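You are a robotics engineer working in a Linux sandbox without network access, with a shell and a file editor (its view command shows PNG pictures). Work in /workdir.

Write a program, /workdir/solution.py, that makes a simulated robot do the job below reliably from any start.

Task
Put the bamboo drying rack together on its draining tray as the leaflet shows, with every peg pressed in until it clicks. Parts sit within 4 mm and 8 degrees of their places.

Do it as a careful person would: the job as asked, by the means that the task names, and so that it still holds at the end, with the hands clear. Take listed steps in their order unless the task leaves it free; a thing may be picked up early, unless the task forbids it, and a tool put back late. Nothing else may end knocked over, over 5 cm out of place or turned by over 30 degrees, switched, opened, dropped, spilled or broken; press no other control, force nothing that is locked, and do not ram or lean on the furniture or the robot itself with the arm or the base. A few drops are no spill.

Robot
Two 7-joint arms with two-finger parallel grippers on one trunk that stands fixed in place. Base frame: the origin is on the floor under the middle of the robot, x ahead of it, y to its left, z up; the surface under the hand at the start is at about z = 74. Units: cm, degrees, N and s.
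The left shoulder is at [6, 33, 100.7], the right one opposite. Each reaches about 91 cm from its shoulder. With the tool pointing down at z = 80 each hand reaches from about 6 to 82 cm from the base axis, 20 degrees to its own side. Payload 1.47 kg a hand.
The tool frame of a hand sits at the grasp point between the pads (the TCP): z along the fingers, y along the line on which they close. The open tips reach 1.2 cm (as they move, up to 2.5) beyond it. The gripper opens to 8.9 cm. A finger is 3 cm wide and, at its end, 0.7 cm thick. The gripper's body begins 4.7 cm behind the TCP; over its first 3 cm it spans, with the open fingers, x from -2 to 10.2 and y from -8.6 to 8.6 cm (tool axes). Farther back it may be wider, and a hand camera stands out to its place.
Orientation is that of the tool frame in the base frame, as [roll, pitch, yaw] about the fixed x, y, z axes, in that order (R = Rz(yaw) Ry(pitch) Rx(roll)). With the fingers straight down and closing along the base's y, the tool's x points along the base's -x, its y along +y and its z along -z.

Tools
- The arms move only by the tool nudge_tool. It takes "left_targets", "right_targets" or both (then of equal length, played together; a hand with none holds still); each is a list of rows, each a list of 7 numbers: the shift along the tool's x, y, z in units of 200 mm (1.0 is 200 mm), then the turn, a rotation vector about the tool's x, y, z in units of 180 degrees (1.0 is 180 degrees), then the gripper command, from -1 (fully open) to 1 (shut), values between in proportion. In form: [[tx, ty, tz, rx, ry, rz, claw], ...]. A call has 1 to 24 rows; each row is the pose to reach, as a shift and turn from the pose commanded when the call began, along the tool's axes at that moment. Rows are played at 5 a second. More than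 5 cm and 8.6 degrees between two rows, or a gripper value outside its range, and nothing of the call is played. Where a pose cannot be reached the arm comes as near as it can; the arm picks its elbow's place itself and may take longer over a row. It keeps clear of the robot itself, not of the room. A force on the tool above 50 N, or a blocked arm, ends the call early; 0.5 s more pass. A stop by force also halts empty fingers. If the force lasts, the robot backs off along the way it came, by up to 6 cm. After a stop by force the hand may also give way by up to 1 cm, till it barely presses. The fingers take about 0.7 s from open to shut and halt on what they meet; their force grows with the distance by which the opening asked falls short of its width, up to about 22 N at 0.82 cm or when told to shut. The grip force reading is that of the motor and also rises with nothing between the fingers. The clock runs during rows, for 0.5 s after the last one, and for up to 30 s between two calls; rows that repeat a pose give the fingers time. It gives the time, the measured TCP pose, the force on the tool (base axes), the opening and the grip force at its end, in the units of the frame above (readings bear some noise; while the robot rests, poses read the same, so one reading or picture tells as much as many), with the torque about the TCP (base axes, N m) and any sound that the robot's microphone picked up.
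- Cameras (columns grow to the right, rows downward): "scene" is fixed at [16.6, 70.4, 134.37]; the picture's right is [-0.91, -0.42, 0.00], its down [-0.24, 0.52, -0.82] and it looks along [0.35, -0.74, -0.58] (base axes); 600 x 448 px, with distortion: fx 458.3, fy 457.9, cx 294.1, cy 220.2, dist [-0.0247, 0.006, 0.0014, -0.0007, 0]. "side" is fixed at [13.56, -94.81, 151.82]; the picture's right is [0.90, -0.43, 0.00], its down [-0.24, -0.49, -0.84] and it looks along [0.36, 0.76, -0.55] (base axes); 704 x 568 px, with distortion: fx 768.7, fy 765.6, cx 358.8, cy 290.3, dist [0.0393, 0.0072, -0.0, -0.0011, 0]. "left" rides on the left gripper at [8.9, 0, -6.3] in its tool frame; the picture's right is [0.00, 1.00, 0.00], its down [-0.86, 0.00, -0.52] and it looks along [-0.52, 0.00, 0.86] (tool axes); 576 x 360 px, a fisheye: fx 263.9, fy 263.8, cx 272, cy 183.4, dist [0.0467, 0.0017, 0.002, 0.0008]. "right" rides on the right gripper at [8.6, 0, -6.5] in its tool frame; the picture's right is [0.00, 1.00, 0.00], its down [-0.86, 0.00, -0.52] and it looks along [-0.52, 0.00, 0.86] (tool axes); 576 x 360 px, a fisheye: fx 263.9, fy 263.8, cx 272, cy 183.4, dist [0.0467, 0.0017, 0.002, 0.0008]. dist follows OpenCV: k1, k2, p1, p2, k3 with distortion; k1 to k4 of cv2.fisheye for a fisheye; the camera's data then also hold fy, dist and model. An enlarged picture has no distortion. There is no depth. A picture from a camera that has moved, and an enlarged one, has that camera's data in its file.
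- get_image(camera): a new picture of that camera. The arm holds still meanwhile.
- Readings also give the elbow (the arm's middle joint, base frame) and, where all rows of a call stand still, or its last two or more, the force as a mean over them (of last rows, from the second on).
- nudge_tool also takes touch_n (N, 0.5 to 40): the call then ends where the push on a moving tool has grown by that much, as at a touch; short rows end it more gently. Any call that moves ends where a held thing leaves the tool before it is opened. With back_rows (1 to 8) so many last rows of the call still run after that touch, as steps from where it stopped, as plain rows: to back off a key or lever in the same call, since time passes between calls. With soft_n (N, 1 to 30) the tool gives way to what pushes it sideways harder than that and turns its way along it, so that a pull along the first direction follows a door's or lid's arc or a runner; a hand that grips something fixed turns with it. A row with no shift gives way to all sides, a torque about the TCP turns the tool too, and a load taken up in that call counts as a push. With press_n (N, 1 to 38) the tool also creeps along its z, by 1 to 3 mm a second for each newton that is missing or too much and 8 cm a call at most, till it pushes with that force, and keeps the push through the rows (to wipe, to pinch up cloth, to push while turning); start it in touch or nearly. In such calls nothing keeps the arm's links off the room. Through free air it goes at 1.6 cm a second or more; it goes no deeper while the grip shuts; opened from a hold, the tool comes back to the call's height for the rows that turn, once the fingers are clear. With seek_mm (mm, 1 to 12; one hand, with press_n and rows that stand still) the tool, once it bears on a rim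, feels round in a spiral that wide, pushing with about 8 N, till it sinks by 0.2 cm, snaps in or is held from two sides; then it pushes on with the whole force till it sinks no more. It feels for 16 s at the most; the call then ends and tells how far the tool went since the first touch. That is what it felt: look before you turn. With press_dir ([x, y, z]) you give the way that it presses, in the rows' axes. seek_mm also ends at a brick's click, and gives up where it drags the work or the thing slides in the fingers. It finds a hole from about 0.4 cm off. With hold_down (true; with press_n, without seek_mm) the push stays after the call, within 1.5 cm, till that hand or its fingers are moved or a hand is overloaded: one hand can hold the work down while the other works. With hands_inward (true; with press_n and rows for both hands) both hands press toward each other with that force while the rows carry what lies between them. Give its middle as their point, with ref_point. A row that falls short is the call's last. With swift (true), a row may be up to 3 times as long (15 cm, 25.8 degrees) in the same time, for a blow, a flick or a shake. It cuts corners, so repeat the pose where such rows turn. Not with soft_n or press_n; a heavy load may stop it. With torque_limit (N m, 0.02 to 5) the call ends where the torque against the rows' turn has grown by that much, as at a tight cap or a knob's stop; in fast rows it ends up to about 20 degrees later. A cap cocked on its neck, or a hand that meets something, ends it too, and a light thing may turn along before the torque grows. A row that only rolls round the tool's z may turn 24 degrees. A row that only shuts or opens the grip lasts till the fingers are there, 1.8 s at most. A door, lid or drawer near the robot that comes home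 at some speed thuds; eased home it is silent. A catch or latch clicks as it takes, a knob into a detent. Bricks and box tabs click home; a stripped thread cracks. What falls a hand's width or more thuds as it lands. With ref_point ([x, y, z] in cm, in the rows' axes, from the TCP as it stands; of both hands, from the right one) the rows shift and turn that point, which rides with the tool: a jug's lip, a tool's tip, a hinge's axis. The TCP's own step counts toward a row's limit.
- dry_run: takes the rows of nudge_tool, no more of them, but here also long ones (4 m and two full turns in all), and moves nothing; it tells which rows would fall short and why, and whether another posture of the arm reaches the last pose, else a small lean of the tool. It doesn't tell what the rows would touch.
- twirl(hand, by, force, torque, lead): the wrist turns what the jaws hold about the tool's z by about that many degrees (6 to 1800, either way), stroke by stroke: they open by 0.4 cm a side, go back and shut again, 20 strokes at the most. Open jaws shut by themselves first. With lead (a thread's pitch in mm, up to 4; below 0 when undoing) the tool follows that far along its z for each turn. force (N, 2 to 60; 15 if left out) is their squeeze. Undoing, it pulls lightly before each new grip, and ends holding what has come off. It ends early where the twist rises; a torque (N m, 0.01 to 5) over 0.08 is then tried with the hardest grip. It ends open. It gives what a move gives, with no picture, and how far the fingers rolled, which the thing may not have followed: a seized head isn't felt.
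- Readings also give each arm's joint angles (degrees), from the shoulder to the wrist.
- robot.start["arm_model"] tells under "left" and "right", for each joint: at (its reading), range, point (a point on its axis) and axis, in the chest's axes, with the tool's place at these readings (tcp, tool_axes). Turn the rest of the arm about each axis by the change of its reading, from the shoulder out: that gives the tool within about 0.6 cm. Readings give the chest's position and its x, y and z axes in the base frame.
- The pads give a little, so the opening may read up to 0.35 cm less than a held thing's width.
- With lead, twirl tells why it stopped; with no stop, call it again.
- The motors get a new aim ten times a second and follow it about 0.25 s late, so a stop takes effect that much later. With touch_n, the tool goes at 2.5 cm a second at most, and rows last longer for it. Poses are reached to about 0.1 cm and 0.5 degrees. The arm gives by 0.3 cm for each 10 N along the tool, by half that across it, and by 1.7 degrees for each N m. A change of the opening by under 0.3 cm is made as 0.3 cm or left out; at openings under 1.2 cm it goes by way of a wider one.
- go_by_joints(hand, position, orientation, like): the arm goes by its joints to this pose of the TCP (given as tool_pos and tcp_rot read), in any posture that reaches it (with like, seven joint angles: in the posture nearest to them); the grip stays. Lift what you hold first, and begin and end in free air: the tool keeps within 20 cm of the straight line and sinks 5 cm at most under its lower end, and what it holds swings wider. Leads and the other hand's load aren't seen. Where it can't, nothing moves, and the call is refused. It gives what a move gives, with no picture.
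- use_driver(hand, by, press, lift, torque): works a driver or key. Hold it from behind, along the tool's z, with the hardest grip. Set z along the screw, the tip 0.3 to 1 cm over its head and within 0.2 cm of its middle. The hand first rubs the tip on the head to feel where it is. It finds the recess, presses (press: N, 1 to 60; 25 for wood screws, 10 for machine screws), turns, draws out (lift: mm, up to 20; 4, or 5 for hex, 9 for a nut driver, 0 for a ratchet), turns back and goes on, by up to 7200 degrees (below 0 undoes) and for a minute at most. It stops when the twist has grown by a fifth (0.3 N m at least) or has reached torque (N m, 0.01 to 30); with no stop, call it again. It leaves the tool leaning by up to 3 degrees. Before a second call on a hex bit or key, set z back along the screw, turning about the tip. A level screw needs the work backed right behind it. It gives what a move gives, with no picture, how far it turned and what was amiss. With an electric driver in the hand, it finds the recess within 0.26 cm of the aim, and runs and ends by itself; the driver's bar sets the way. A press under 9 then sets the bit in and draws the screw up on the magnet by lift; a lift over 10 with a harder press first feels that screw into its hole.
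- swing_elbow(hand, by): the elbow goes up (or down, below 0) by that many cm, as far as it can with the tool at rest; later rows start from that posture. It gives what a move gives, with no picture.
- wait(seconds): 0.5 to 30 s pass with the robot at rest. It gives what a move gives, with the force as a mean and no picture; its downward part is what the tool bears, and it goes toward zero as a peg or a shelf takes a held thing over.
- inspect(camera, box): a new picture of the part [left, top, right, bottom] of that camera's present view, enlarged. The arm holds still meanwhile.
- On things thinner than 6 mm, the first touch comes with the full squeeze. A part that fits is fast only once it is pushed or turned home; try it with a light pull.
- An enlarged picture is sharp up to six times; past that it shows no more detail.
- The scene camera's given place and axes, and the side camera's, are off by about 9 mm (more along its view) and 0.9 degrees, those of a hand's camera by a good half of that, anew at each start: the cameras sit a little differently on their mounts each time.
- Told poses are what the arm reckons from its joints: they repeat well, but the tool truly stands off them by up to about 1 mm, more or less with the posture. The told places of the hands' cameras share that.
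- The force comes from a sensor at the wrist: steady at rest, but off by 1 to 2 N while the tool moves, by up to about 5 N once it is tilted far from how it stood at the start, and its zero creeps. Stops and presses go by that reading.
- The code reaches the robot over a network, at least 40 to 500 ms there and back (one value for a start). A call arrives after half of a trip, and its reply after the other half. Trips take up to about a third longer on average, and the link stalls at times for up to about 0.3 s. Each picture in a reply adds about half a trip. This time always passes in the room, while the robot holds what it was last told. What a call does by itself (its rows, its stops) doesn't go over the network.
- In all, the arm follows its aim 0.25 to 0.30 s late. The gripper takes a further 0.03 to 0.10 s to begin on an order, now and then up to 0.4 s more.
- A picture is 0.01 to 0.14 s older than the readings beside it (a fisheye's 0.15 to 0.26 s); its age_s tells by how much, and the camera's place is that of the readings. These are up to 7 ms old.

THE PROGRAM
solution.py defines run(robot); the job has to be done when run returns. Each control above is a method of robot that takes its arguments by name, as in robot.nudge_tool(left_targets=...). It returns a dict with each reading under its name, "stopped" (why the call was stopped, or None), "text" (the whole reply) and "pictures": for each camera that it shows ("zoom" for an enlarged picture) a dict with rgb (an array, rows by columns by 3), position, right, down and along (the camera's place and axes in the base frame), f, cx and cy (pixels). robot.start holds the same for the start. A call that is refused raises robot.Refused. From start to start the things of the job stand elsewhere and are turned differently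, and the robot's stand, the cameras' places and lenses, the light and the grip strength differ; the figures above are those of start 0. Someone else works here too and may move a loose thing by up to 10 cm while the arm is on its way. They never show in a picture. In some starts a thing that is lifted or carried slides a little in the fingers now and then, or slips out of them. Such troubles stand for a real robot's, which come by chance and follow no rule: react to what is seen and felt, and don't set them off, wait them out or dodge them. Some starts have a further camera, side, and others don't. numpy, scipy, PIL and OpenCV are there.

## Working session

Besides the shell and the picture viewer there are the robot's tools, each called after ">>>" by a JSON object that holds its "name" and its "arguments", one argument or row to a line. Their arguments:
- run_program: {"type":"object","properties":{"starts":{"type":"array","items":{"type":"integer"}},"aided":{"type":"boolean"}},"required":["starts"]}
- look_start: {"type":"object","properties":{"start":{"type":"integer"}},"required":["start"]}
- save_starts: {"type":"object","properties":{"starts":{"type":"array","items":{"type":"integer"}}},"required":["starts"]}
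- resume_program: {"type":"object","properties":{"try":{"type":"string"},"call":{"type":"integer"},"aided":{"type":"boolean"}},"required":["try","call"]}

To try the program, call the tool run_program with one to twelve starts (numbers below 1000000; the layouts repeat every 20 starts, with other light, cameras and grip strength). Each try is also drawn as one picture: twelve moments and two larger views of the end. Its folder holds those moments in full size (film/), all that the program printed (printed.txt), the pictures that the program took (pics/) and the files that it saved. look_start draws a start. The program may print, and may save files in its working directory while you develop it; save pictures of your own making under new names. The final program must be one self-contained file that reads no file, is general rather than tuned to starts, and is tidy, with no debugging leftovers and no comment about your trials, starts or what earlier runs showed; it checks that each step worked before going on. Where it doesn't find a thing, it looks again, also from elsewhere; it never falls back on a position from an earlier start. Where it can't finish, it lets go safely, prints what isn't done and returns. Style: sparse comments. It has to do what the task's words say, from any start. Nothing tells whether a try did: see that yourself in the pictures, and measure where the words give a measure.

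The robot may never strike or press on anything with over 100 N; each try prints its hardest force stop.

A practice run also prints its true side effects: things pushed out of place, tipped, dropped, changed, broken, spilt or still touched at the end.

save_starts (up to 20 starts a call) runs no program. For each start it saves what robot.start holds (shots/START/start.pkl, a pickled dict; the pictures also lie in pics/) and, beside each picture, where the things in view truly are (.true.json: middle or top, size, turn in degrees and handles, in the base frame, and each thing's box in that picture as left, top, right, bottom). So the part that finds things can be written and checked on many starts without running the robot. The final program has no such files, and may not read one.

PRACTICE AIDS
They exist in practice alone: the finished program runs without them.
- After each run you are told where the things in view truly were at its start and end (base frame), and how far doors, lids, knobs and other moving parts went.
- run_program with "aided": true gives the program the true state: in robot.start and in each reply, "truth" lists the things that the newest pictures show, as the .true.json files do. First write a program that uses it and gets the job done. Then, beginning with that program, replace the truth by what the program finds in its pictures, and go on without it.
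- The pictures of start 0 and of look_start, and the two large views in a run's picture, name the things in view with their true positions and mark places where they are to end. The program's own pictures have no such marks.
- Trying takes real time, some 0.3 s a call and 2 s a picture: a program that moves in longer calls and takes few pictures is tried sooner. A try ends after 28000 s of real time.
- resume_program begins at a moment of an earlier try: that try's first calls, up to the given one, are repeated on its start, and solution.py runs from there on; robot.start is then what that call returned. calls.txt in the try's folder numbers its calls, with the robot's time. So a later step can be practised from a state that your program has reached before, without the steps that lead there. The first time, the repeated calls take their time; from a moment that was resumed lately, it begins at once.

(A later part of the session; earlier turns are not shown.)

>>> {"name": "run_program", "arguments": {
  "starts": [3,4,8,15]
}}

```text
start 3: the program ran to its end; ended at 41 s after 20 calls; force stops 0; side effects: none; picture: runs/006_start3/film.png
truly, at the start (base frame, cm): notched rail middle [39.0, 2.2, 75.6], turned -96.0 degrees; notched rail middle [45.4, -1.6, 75.6], turned -82.0 degrees; drilled slat middle [39.2, 30.8, 75.0], turned 0.0 degrees; drilled slat middle [44.5, 28.3, 75.0], turned 13.0 degrees; drilled slat middle [50.2, 27.7, 75.0], turned 2.0 degrees; drilled slat middle [61.7, 28.6, 75.0], turned -16.0 degrees; cup shelf middle [70.9, 26.4, 74.8], turned -3.0 degrees; chopstick cup middle [71.3, -25.3, 79.0], turned 33.0 degrees; bamboo peg middle [47.3, -19.6, 79.1], turned -93.0 degrees; bamboo peg middle [47.1, -24.1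, 79.1], turned -93.0 degrees; bamboo peg middle [51.7, -19.9, 79.1], turned -93.0 degrees; bamboo peg middle [51.5, -24.3, 79.1], turned -93.0 degrees; bamboo peg middle [56.1, -20.1, 79.1], turned -93.0 degrees; bamboo peg middle [55.9, -24.6, 79.1], turned -93.0 degrees; bamboo peg middle [60.5, -20.3, 79.1], turned -93.0 degrees; bamboo peg middle [60.3, -24.8, 79.1], turned -93.0 degrees
truly, at the end (base frame, cm): notched rail middle [39.0, 2.2, 75.6], turned -96.0 degrees; notched rail middle [45.4, -1.6, 75.6], turned -82.0 degrees; drilled slat middle [39.2, 30.8, 75.0], turned 0.0 degrees; drilled slat middle [44.5, 28.3, 75.0], turned 13.0 degrees; drilled slat middle [50.2, 27.7, 75.0], turned 2.0 degrees; drilled slat middle [61.7, 28.6, 75.0], turned -16.0 degrees; cup shelf middle [70.9, 26.4, 74.8], turned -3.0 degrees; chopstick cup middle [71.3, -25.3, 79.0], turned 33.0 degrees; bamboo peg middle [47.3, -19.6, 79.1], turned -93.0 degrees; bamboo peg middle [47.1, -24.1, 79.1], turned -93.0 degrees; bamboo peg middle [51.7, -19.9, 79.1], turned -93.0 degrees; bamboo peg middle [51.5, -24.3, 79.1], turned -93.0 degrees; bamboo peg middle [56.1, -20.1, 79.1], turned -93.0 degrees; bamboo peg middle [55.9, -24.6, 79.1], turned -93.0 degrees; bamboo peg middle [60.5, -20.3, 79.1], turned -93.0 degrees; bamboo peg middle [60.3, -24.8, 79.1], turned -93.0 degrees
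T0 1798158997.3645487
64.87933619550293 24.680978 7.59665193984192 1.0 -1.0 (np.float64(21.41279354445703), np.float64(-152.20814726430456)) [  47.7   -8.4  -18.9  119.2   -2.9   68.8 -149.9] (np.float64(24.857098814360107), np.float64(-135.419696048479)) [-41.1 -14.2  -3.2 127.2  -0.8  67.  136.1]
right 39 t 9.7 err [-0.04  0.    0.07] [-0.07 -0.27  0.  ] reach [ 27.  133.1] J [  24.1  -39.1  -26.4  131.5  -16.4   84.5 -115.4] el [-6.58, -41.19, 126.4] None
left 5 t 11.4 err [ 0.01 -0.08 -0.01] [-0.05  0.   -0.1 ] reach [  15.3 -139.2] J [  38.5    7.6  -28.6  102.7   20.2   82.3 -155.2] el [14.2, 29.69, 129.11] None
left 11 t 14.6 err [-0.01 -0.04  0.01] [0.04 0.05 0.02] reach [ 15.5 -62.8] J [ 45.8   9.2 -27.7 103.6  16.2  63.2 -73.9] el [14.2, 28.1, 128.89] None
left 11 t 17.9 err [-0.   -0.01 -0.03] [-0.08  0.24 -0.17] reach [23.5 10. ] J [ 51.9   2.1 -28.3 124.1  -2.1  30.   11.3] el [11.51, 30.09, 129.79] None
left 13 t 21.6 err [ 0.02 -0.02  0.02] [-0.35  0.15  0.13] reach [21.4 94.1] J [ 43.6  -3.8 -28.3 118.9  -6.2  56.   98.9] el [9.69, 32.88, 130.19] None
left 12 t 25.0 err [ 0.02 -0.01 -0.01] [-0.1 -0.2 -0.1] reach [ 27.  -13.1] J [ 42.5 -46.5 -37.1 130.5 -25.9  89.4  15.1] el [-5.4, 47.82, 123.89] None
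right 8 t 27.5 err [-0.03  0.02 -0.05] [-0.23  0.09 -0.01] reach [ 15.3 139.2] J [  42.7    7.9  -33.1  102.7   20.6   82.4 -155.4] el [14.09, -29.41, 129.09] None
right 11 t 30.8 err [-0.06  0.01  0.03] [ 0.04 -0.25 -0.08] reach [15.5 62.8] J [ 50.1   9.2 -32.3 104.   17.   62.9 -74.5] el [13.99, -27.79, 128.91] None
right 11 t 34.0 err [-0.04 -0.05 -0.05] [ 0.18 -0.15  0.08] reach [ 23.6 -10. ] J [ 56.6   2.  -33.  124.6  -2.1  29.4  11.4] el [11.4, -30.0, 129.81] None
right 13 t 37.7 err [ 0.05 -0.06  0.01] [-0.21 -0.14 -0.02] reach [ 21.4 -94.1] J [ 47.7  -4.  -32.1 119.1  -7.4  55.8  99.5] el [9.7, -33.07, 130.21] None
right 12 t 41.2 err [-0.05  0.    0.01] [ 0.1 -0.1 -0.2] reach [27.  13.1] J [ 48.3 -49.8 -39.7 130.  -29.2  91.9  19.1] el [-4.69, -50.0, 122.72] None
T1 1798159053.518291 56.15374279022217

start 4: the program ran to its end; ended at 39 s after 20 calls; force stops 0; side effects: none; picture: runs/006_start4/film.png
truly, at the start (base frame, cm): notched rail middle [50.9, 6.2, 75.6], turned -84.0 degrees; notched rail middle [56.3, 8.4, 75.6], turned -86.0 degrees; drilled slat middle [50.3, 33.7, 75.0], turned 7.0 degrees; drilled slat middle [56.9, 35.3, 75.0], turned -10.0 degrees; drilled slat middle [62.9, 32.3, 75.0], turned -2.0 degrees; drilled slat middle [70.5, 31.3, 75.0], turned 6.0 degrees; cup shelf middle [78.7, 32.0, 74.8], turned 166.0 degrees; chopstick cup middle [81.3, -14.4, 79.0], turned -127.0 degrees; bamboo peg middle [57.2, -15.5, 79.1], turned -90.0 degrees; bamboo peg middle [57.2, -20.0, 79.1], turned -90.0 degrees; bamboo peg middle [61.6, -15.5, 79.1], turned -90.0 degrees; bamboo peg middle [61.6, -20.0, 79.1], turned -90.0 degrees; bamboo peg middle [66.0, -15.5, 79.1], turned -90.0 degrees; bamboo peg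 middle [66.0, -20.0, 79.1], turned -90.0 degrees; bamboo peg middle [70.4, -15.5, 79.1], turned -90.0 degrees; bamboo peg middle [70.4, -20.0, 79.1], turned -90.0 degrees
truly, at the end (base frame, cm): notched rail middle [50.9, 6.2, 75.6], turned -84.0 degrees; notched rail middle [56.3, 8.4, 75.6], turned -86.0 degrees; drilled slat middle [50.3, 33.7, 75.0], turned 7.0 degrees; drilled slat middle [56.9, 35.3, 75.0], turned -10.0 degrees; drilled slat middle [62.9, 32.3, 75.0], turned -2.0 degrees; drilled slat middle [70.5, 31.3, 75.0], turned 6.0 degrees; cup shelf middle [78.7, 32.0, 74.8], turned 166.0 degrees; chopstick cup middle [81.3, -14.4, 79.0], turned -127.0 degrees; bamboo peg middle [57.2, -15.5, 79.1], turned -90.0 degrees; bamboo peg middle [57.2, -20.0, 79.1], turned -90.0 degrees; bamboo peg middle [61.6, -15.5, 79.1], turned -90.0 degrees; bamboo peg middle [61.6, -20.0, 79.1], turned -90.0 degrees; bamboo peg middle [66.0, -15.5, 79.1], turned -90.0 degrees; bamboo peg middle [66.0, -20.0, 79.1], turned -90.0 degrees; bamboo peg middle [70.4, -15.5, 79.1], turned -90.0 degrees; bamboo peg middle [70.4, -20.0, 79.1], turned -90.0 degrees
T0 1798159003.5747893
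64.88100478747398 24.678738000000003 7.598117916837892 1.0 -1.0 (np.float64(24.459947355255217), np.float64(-159.77345094436367)) [  38.3  -19.6  -15.7  126.3   -5.5   72.8 -154.8] (np.float64(10.493494303973712), np.float64(-140.1432116792006)) [-26.6   7.9 -14.5  89.3   2.   83.2 138.7]
right 39 t 9.2 err [-0.02 -0.05 -0.02] [-0.17 -0.1   0.1 ] reach [ 27.  133.1] J [  15.5  -36.7  -20.7  131.7  -12.4   83.2 -120. ] el [-6.61, -38.41, 127.11] None
left 5 t 10.8 err [ 0.03 -0.02 -0.  ] [ 0.04  0.03 -0.13] reach [  15.3 -139.2] J [  34.2    7.3  -24.1  102.7   19.5   82.1 -154.8] el [14.21, 30.0, 129.2] None
left 11 t 13.9 err [ 0.03 -0.06 -0.01] [-0.17  0.23  0.18] reach [ 15.5 -62.8] J [ 41.3   9.  -23.  103.4  15.6  63.2 -73.4] el [14.41, 28.42, 128.9] None
left 11 t 16.9 err [-0.02 -0.07  0.  ] [-0.15 -0.05 -0.17] reach [23.5 10. ] J [ 47.1   1.9 -23.3 124.3  -2.8  29.7  12. ] el [11.51, 30.18, 129.81] None
left 13 t 20.4 err [0.05 0.02 0.  ] [0.05 0.09 0.13] reach [21.4 94.1] J [ 39.   -3.6 -23.7 118.9  -6.3  55.9  98.9] el [9.59, 32.8, 130.19] None
left 12 t 23.6 err [ 0.    0.   -0.06] [0.  0.1 0. ] reach [ 27.  -13.1] J [ 38.3 -44.1 -35.  130.7 -23.5  88.1  12.5] el [-5.7, 46.1, 124.72] None
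right 8 t 26.0 err [ 0.    0.05 -0.  ] [-0.23  0.09  0.09] reach [ 15.3 139.2] J [  32.5    7.3  -22.2  102.6   19.2   82.1 -154.4] el [14.29, -30.09, 129.19] None
right 11 t 29.3 err [-0.02  0.02 -0.03] [-0.14  0.05 -0.22] reach [15.5 62.8] J [ 39.7   8.7 -21.1 103.7  14.9  62.9 -72.9] el [14.42, -28.5, 128.87] None
right 11 t 32.5 err [-0.01  0.04  0.05] [-0.01  0.22  0.13] reach [ 23.6 -10. ] J [ 45.4   2.  -21.6 124.   -2.8  30.2  11.9] el [11.49, -30.21, 129.79] None
right 13 t 35.9 err [ 0.01 -0.01 -0.04] [ 0.22 -0.28 -0.11] reach [ 21.4 -94.1] J [ 37.5  -3.8 -22.2 119.4  -6.2  55.4  98.8] el [9.5, -32.78, 130.29] None
right 12 t 39.1 err [-0.07 -0.01 -0.06] [ 0.  -0.  -0.2] reach [27.  13.1] J [ 43.6 -47.  -37.6 130.4 -26.5  89.9  16.1] el [-5.3, -48.1, 123.7] None
T1 1798159059.2121813 55.63739275932312

start 8: the program ran to its end; ended at 33 s after 19 calls; force stops 0; side effects: none; picture: runs/006_start8/film.png
truly, at the start (base frame, cm): notched rail middle [50.7, -3.0, 75.6], turned 92.0 degrees; notched rail middle [55.9, -3.3, 75.6], turned -84.0 degrees; drilled slat middle [49.4, 27.3, 75.0], turned 1.0 degrees; drilled slat middle [55.4, 26.3, 75.0], turned 17.0 degrees; drilled slat middle [64.9, 28.4, 75.0], turned -15.0 degrees; drilled slat middle [71.5, 26.0, 75.0], turned 177.0 degrees; cup shelf middle [81.4, 26.5, 74.8], turned -166.0 degrees; chopstick cup middle [83.1, -21.2, 79.0], turned 27.0 degrees; bamboo peg middle [61.9, -23.6, 79.1], turned -69.0 degrees; bamboo peg middle [63.5, -27.8, 79.1], turned -69.0 degrees; bamboo peg middle [66.0, -22.0, 79.1], turned -69.0 degrees; bamboo peg middle [67.6, -26.2, 79.1], turned -69.0 degrees; bamboo peg middle [70.1, -20.4, 79.1], turned -69.0 degrees; bamboo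 peg middle [71.7, -24.6, 79.1], turned -69.0 degrees; bamboo peg middle [74.2, -18.8, 79.1], turned -69.0 degrees; bamboo peg middle [75.8, -23.0, 79.1], turned -69.0 degrees
truly, at the end (base frame, cm): notched rail middle [50.7, -3.0, 75.6], turned 92.0 degrees; notched rail middle [55.9, -3.3, 75.6], turned -84.0 degrees; drilled slat middle [49.4, 27.3, 75.0], turned 1.0 degrees; drilled slat middle [55.4, 26.3, 75.0], turned 17.0 degrees; drilled slat middle [64.9, 28.4, 75.0], turned -15.0 degrees; drilled slat middle [71.5, 26.0, 75.0], turned 177.0 degrees; cup shelf middle [81.4, 26.5, 74.8], turned -166.0 degrees; chopstick cup middle [83.1, -21.2, 79.0], turned 27.0 degrees; bamboo peg middle [61.9, -23.6, 79.1], turned -69.0 degrees; bamboo peg middle [63.5, -27.8, 79.1], turned -69.0 degrees; bamboo peg middle [66.0, -22.0, 79.1], turned -69.0 degrees; bamboo peg middle [67.6, -26.2, 79.1], turned -69.0 degrees; bamboo peg middle [70.1, -20.4, 79.1], turned -69.0 degrees; bamboo peg middle [71.7, -24.6, 79.1], turned -69.0 degrees; bamboo peg middle [74.2, -18.8, 79.1], turned -69.0 degrees; bamboo peg middle [75.8, -23.0, 79.1], turned -69.0 degrees
T0 1798158999.2011316
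64.88522655776117 24.674004 7.604074970603133 1.0 -1.0 (np.float64(21.997909873033024), np.float64(-154.03042084743734)) [  40.   -10.8  -12.9  120.6   -2.6   70.2 -151.8] (np.float64(23.562063577253596), np.float64(174.30337199133885)) [  80.3  -25.6  -65.7  123.1  -24.7   69.9 -154.1]
right 9 t 2.7 err [-0.05 -0.01  0.03] [ 0.01 -0.22  0.1 ] reach [ 27.  133.1] J [  41.5  -46.1  -36.5  130.6  -25.5   89.1 -105.4] el [-5.62, -47.38, 124.01] None
left 5 t 4.4 err [ 0.    0.02 -0.05] [ 0.1   0.16 -0.36] reach [  15.3 -139.2] J [  32.3    7.3  -22.   102.6   19.3   82.2 -154.8] el [14.31, 30.1, 129.11] None
left 11 t 7.6 err [-0.01 -0.01 -0.05] [-0.07  0.14  0.1 ] reach [ 15.5 -62.8] J [ 39.5   8.8 -20.9 103.7  15.1  62.9 -73.1] el [14.4, 28.5, 128.88] None
left 11 t 10.7 err [ 0.01  0.04 -0.02] [-0.13  0.05  0.13] reach [23.6 10. ] J [ 45.1   1.9 -21.4 124.3  -3.   29.7  12.3] el [11.51, 30.21, 129.8] None
left 13 t 14.3 err [0.02 0.07 0.  ] [-0.25  0.13 -0.07] reach [21.4 94.1] J [ 37.2  -3.6 -22.1 119.1  -5.8  55.8  98.2] el [9.59, 32.8, 130.21] None
left 12 t 17.6 err [-0.01  0.    0.02] [ 0. -0.  0.] reach [ 27.  -13.2] J [ 37.6 -43.9 -34.6 130.6 -23.2  87.9  12.1] el [-5.79, 45.9, 124.82] None
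right 8 t 19.9 err [-0.02  0.02 -0.03] [-0.08 -0.06  0.03] reach [ 15.3 139.1] J [  70.2   14.   -65.   102.3   28.    85.4 -161.3] el [13.6, -25.91, 128.59] None
right 11 t 23.1 err [ 0.01 -0.04 -0.03] [0.07 0.14 0.1 ] reach [15.5 62.8] J [ 85.2  27.3 -78.8 101.5  40.   72.9 -89.6] el [12.28, -19.11, 126.3] None
right 11 t 26.2 err [ 0.01 -0.02 -0.03] [0.13 0.05 0.07] reach [ 23.6 -10.1] J [105.   44.2 -94.2 119.5  61.2  51.1 -30. ] el [5.79, -12.2, 121.98] None
right 13 t 29.8 err [-0.03 -0.04 -0.06] [-0.23 -0.05 -0.02] reach [ 21.4 -94.1] J [  94.8   56.3 -106.5  114.9   55.5   79.8   55.4] el [9.0, -9.1, 118.21] None
right 12 t 33.1 err [-0.02  0.    0.01] [ 0.1  0.  -0. ] reach [27.  13.1] J [ 115.8   43.9 -145.3  130.6   23.4   88.1  -38.6] el [1.21, -16.2, 124.81] None
T1 1798159047.3421307 48.14099955558777

start 15: the program ran to its end; ended at 34 s after 19 calls; force stops 0; side effects: none; picture: runs/006_start15/film.png
truly, at the start (base frame, cm): notched rail middle [50.8, -25.2, 75.6], turned -10.0 degrees; notched rail middle [39.0, 5.2, 75.6], turned -94.0 degrees; drilled slat middle [34.2, 33.0, 75.0], turned 1.0 degrees; drilled slat middle [37.9, 30.1, 75.0], turned 1.0 degrees; drilled slat middle [46.5, 36.2, 75.0], turned -174.0 degrees; drilled slat middle [51.0, 31.8, 75.0], turned 1.0 degrees; cup shelf middle [58.2, 32.6, 74.8], turned -180.0 degrees; chopstick cup middle [59.2, -14.3, 79.0], turned 48.0 degrees; bamboo peg middle [34.3, -12.7, 79.1], turned -96.0 degrees; bamboo peg middle [33.8, -17.2, 79.1], turned -96.0 degrees; bamboo peg middle [38.7, -13.2, 79.1], turned -96.0 degrees; bamboo peg middle [38.2, -17.7, 79.1], turned -96.0 degrees; bamboo peg middle [43.1, -13.7, 79.1], turned -96.0 degrees; bamboo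 peg middle [42.6, -18.2, 79.1], turned -96.0 degrees; bamboo peg middle [47.4, -14.2, 79.1], turned -96.0 degrees; bamboo peg middle [46.9, -18.7, 79.1], turned -96.0 degrees
truly, at the end (base frame, cm): notched rail middle [50.8, -25.2, 75.6], turned -10.0 degrees; notched rail middle [39.0, 5.2, 75.6], turned -94.0 degrees; drilled slat middle [34.2, 33.0, 75.0], turned 1.0 degrees; drilled slat middle [37.9, 30.1, 75.0], turned 1.0 degrees; drilled slat middle [46.5, 36.2, 75.0], turned -174.0 degrees; drilled slat middle [51.0, 31.8, 75.0], turned 1.0 degrees; cup shelf middle [58.2, 32.6, 74.8], turned -180.0 degrees; chopstick cup middle [59.2, -14.3, 79.0], turned 48.0 degrees; bamboo peg middle [34.3, -12.7, 79.1], turned -96.0 degrees; bamboo peg middle [33.8, -17.2, 79.1], turned -96.0 degrees; bamboo peg middle [38.7, -13.2, 79.1], turned -96.0 degrees; bamboo peg middle [38.2, -17.7, 79.1], turned -96.0 degrees; bamboo peg middle [43.1, -13.7, 79.1], turned -96.0 degrees; bamboo peg middle [42.6, -18.2, 79.1], turned -96.0 degrees; bamboo peg middle [47.4, -14.2, 79.1], turned -96.0 degrees; bamboo peg middle [46.9, -18.7, 79.1], turned -96.0 degrees
T0 1798159000.7763064
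64.87863816767319 24.673048 7.602586867547781 1.0 -1.0 (np.float64(21.472635715393352), np.float64(-158.636737349919)) [  38.7  -18.1  -14.7  119.3   -4.6   78.2 -154.4] (np.float64(14.297672366927983), np.float64(169.00249218808426)) [ -53.7   40.4   86.    98.2  -40.8   81.2 -141.4]
right 9 t 2.9 err [-0.01  0.01 -0.03] [-0.26 -0.15  0.1 ] reach [ 27.  133.1] J [-125.1   53.9  138.   129.5  -33.2   95.1  -96.5] el [-3.41, -52.48, 121.09] None
left 5 t 4.6 err [ 0.   -0.04 -0.04] [ 0.08 -0.06  0.17] reach [  15.3 -139.2] J [  33.6    7.1  -23.3  103.    19.4   81.7 -154.4] el [14.19, 30.12, 129.19] None
left 11 t 7.9 err [ 0.04 -0.03 -0.04] [-0.07  0.23  0.08] reach [ 15.5 -62.8] J [ 40.7   9.  -22.3 103.4  15.4  63.2 -73.3] el [14.39, 28.4, 128.89] None
left 11 t 11.1 err [ 0.06 -0.07 -0.02] [-0.2  -0.24  0.02] reach [23.5 10. ] J [ 46.6   2.  -22.8 124.4  -3.   29.3  12.2] el [11.5, 30.2, 129.79] None
left 13 t 14.6 err [-0.03 -0.03  0.04] [-0.09 -0.1   0.22] reach [21.4 94.1] J [ 38.7  -3.9 -23.4 119.3  -6.3  55.6  99. ] el [9.51, 32.89, 130.31] None
left 12 t 18.1 err [ 0.05 -0.02 -0.03] [-0.1 -0.1 -0. ] reach [ 27.  -13.1] J [ 39.  -44.5 -35.3 130.6 -23.9  88.2  12.9] el [-5.71, 46.42, 124.62] None
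right 8 t 20.5 err [ 0.03 -0.01  0.01] [-0.01  0.13  0.03] reach [ 15.3 139.2] J [ -58.9   37.8   90.   102.7  -18.7   81.9 -124.3] el [19.79, -45.72, 123.9] None
right 11 t 23.7 err [-0.01 -0.04 -0.01] [-0.03  0.24 -0.08] reach [15.5 62.8] J [-41.7  19.9  70.1 103.7 -10.4  62.4 -55.5] el [17.98, -37.1, 127.6] None
right 11 t 26.9 err [ 0.01 -0.05  0.04] [ 0.02 -0.29  0.19] reach [ 23.6 -10. ] J [-34.6   3.2  58.7 124.3  -9.9  29.9  16.9] el [12.09, -31.8, 129.81] None
right 13 t 30.6 err [-0.04 -0.07  0.06] [-0.21 -0.14 -0.32] reach [ 21.4 -94.1] J [-45.5  -6.9  58.3 119.2   2.7  55.6  92.3] el [8.62, -29.3, 130.08] None
right 12 t 34.0 err [-0.03 -0.01  0.03] [-0.  -0.2 -0. ] reach [27.  13.1] J [-29.1 -34.7  11.6 132.    6.7  82.  -20.4] el [-4.4, -26.0, 127.73] None
T1 1798159048.6099102 47.83360409736633
```

```bash
cd /workdir; grep -h '^T' runs/00[6-9]*/printed.txt
```

```text
T0 1798159000.7763064
T1 1798159048.6099102 47.83360409736633
T0 1798158997.3645487
T1 1798159053.518291 56.15374279022217
T0 1798159003.5747893
T1 1798159059.2121813 55.63739275932312
T0 1798158999.2011316
T1 1798159047.3421307 48.14099955558777
```

```bash
cd /workdir; python3 -c "
import cv2,numpy as np,pickle
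rows=[]
for s in (8,15):
    L=[e[2]['rgb'][:,:,::-1] for e in pickle.load(open(f'runs/006_start{s}/log.pkl','rb'))['log']]
    rows+=[np.hstack(L[:4]),np.hstack(L[4:])]
im=np.vstack(rows); cv2.imwrite('tmp/a.png',cv2.resize(im,None,fx=.85,fy=.85,interpolation=cv2.INTER_AREA))
"
```

```text
(no output)
```

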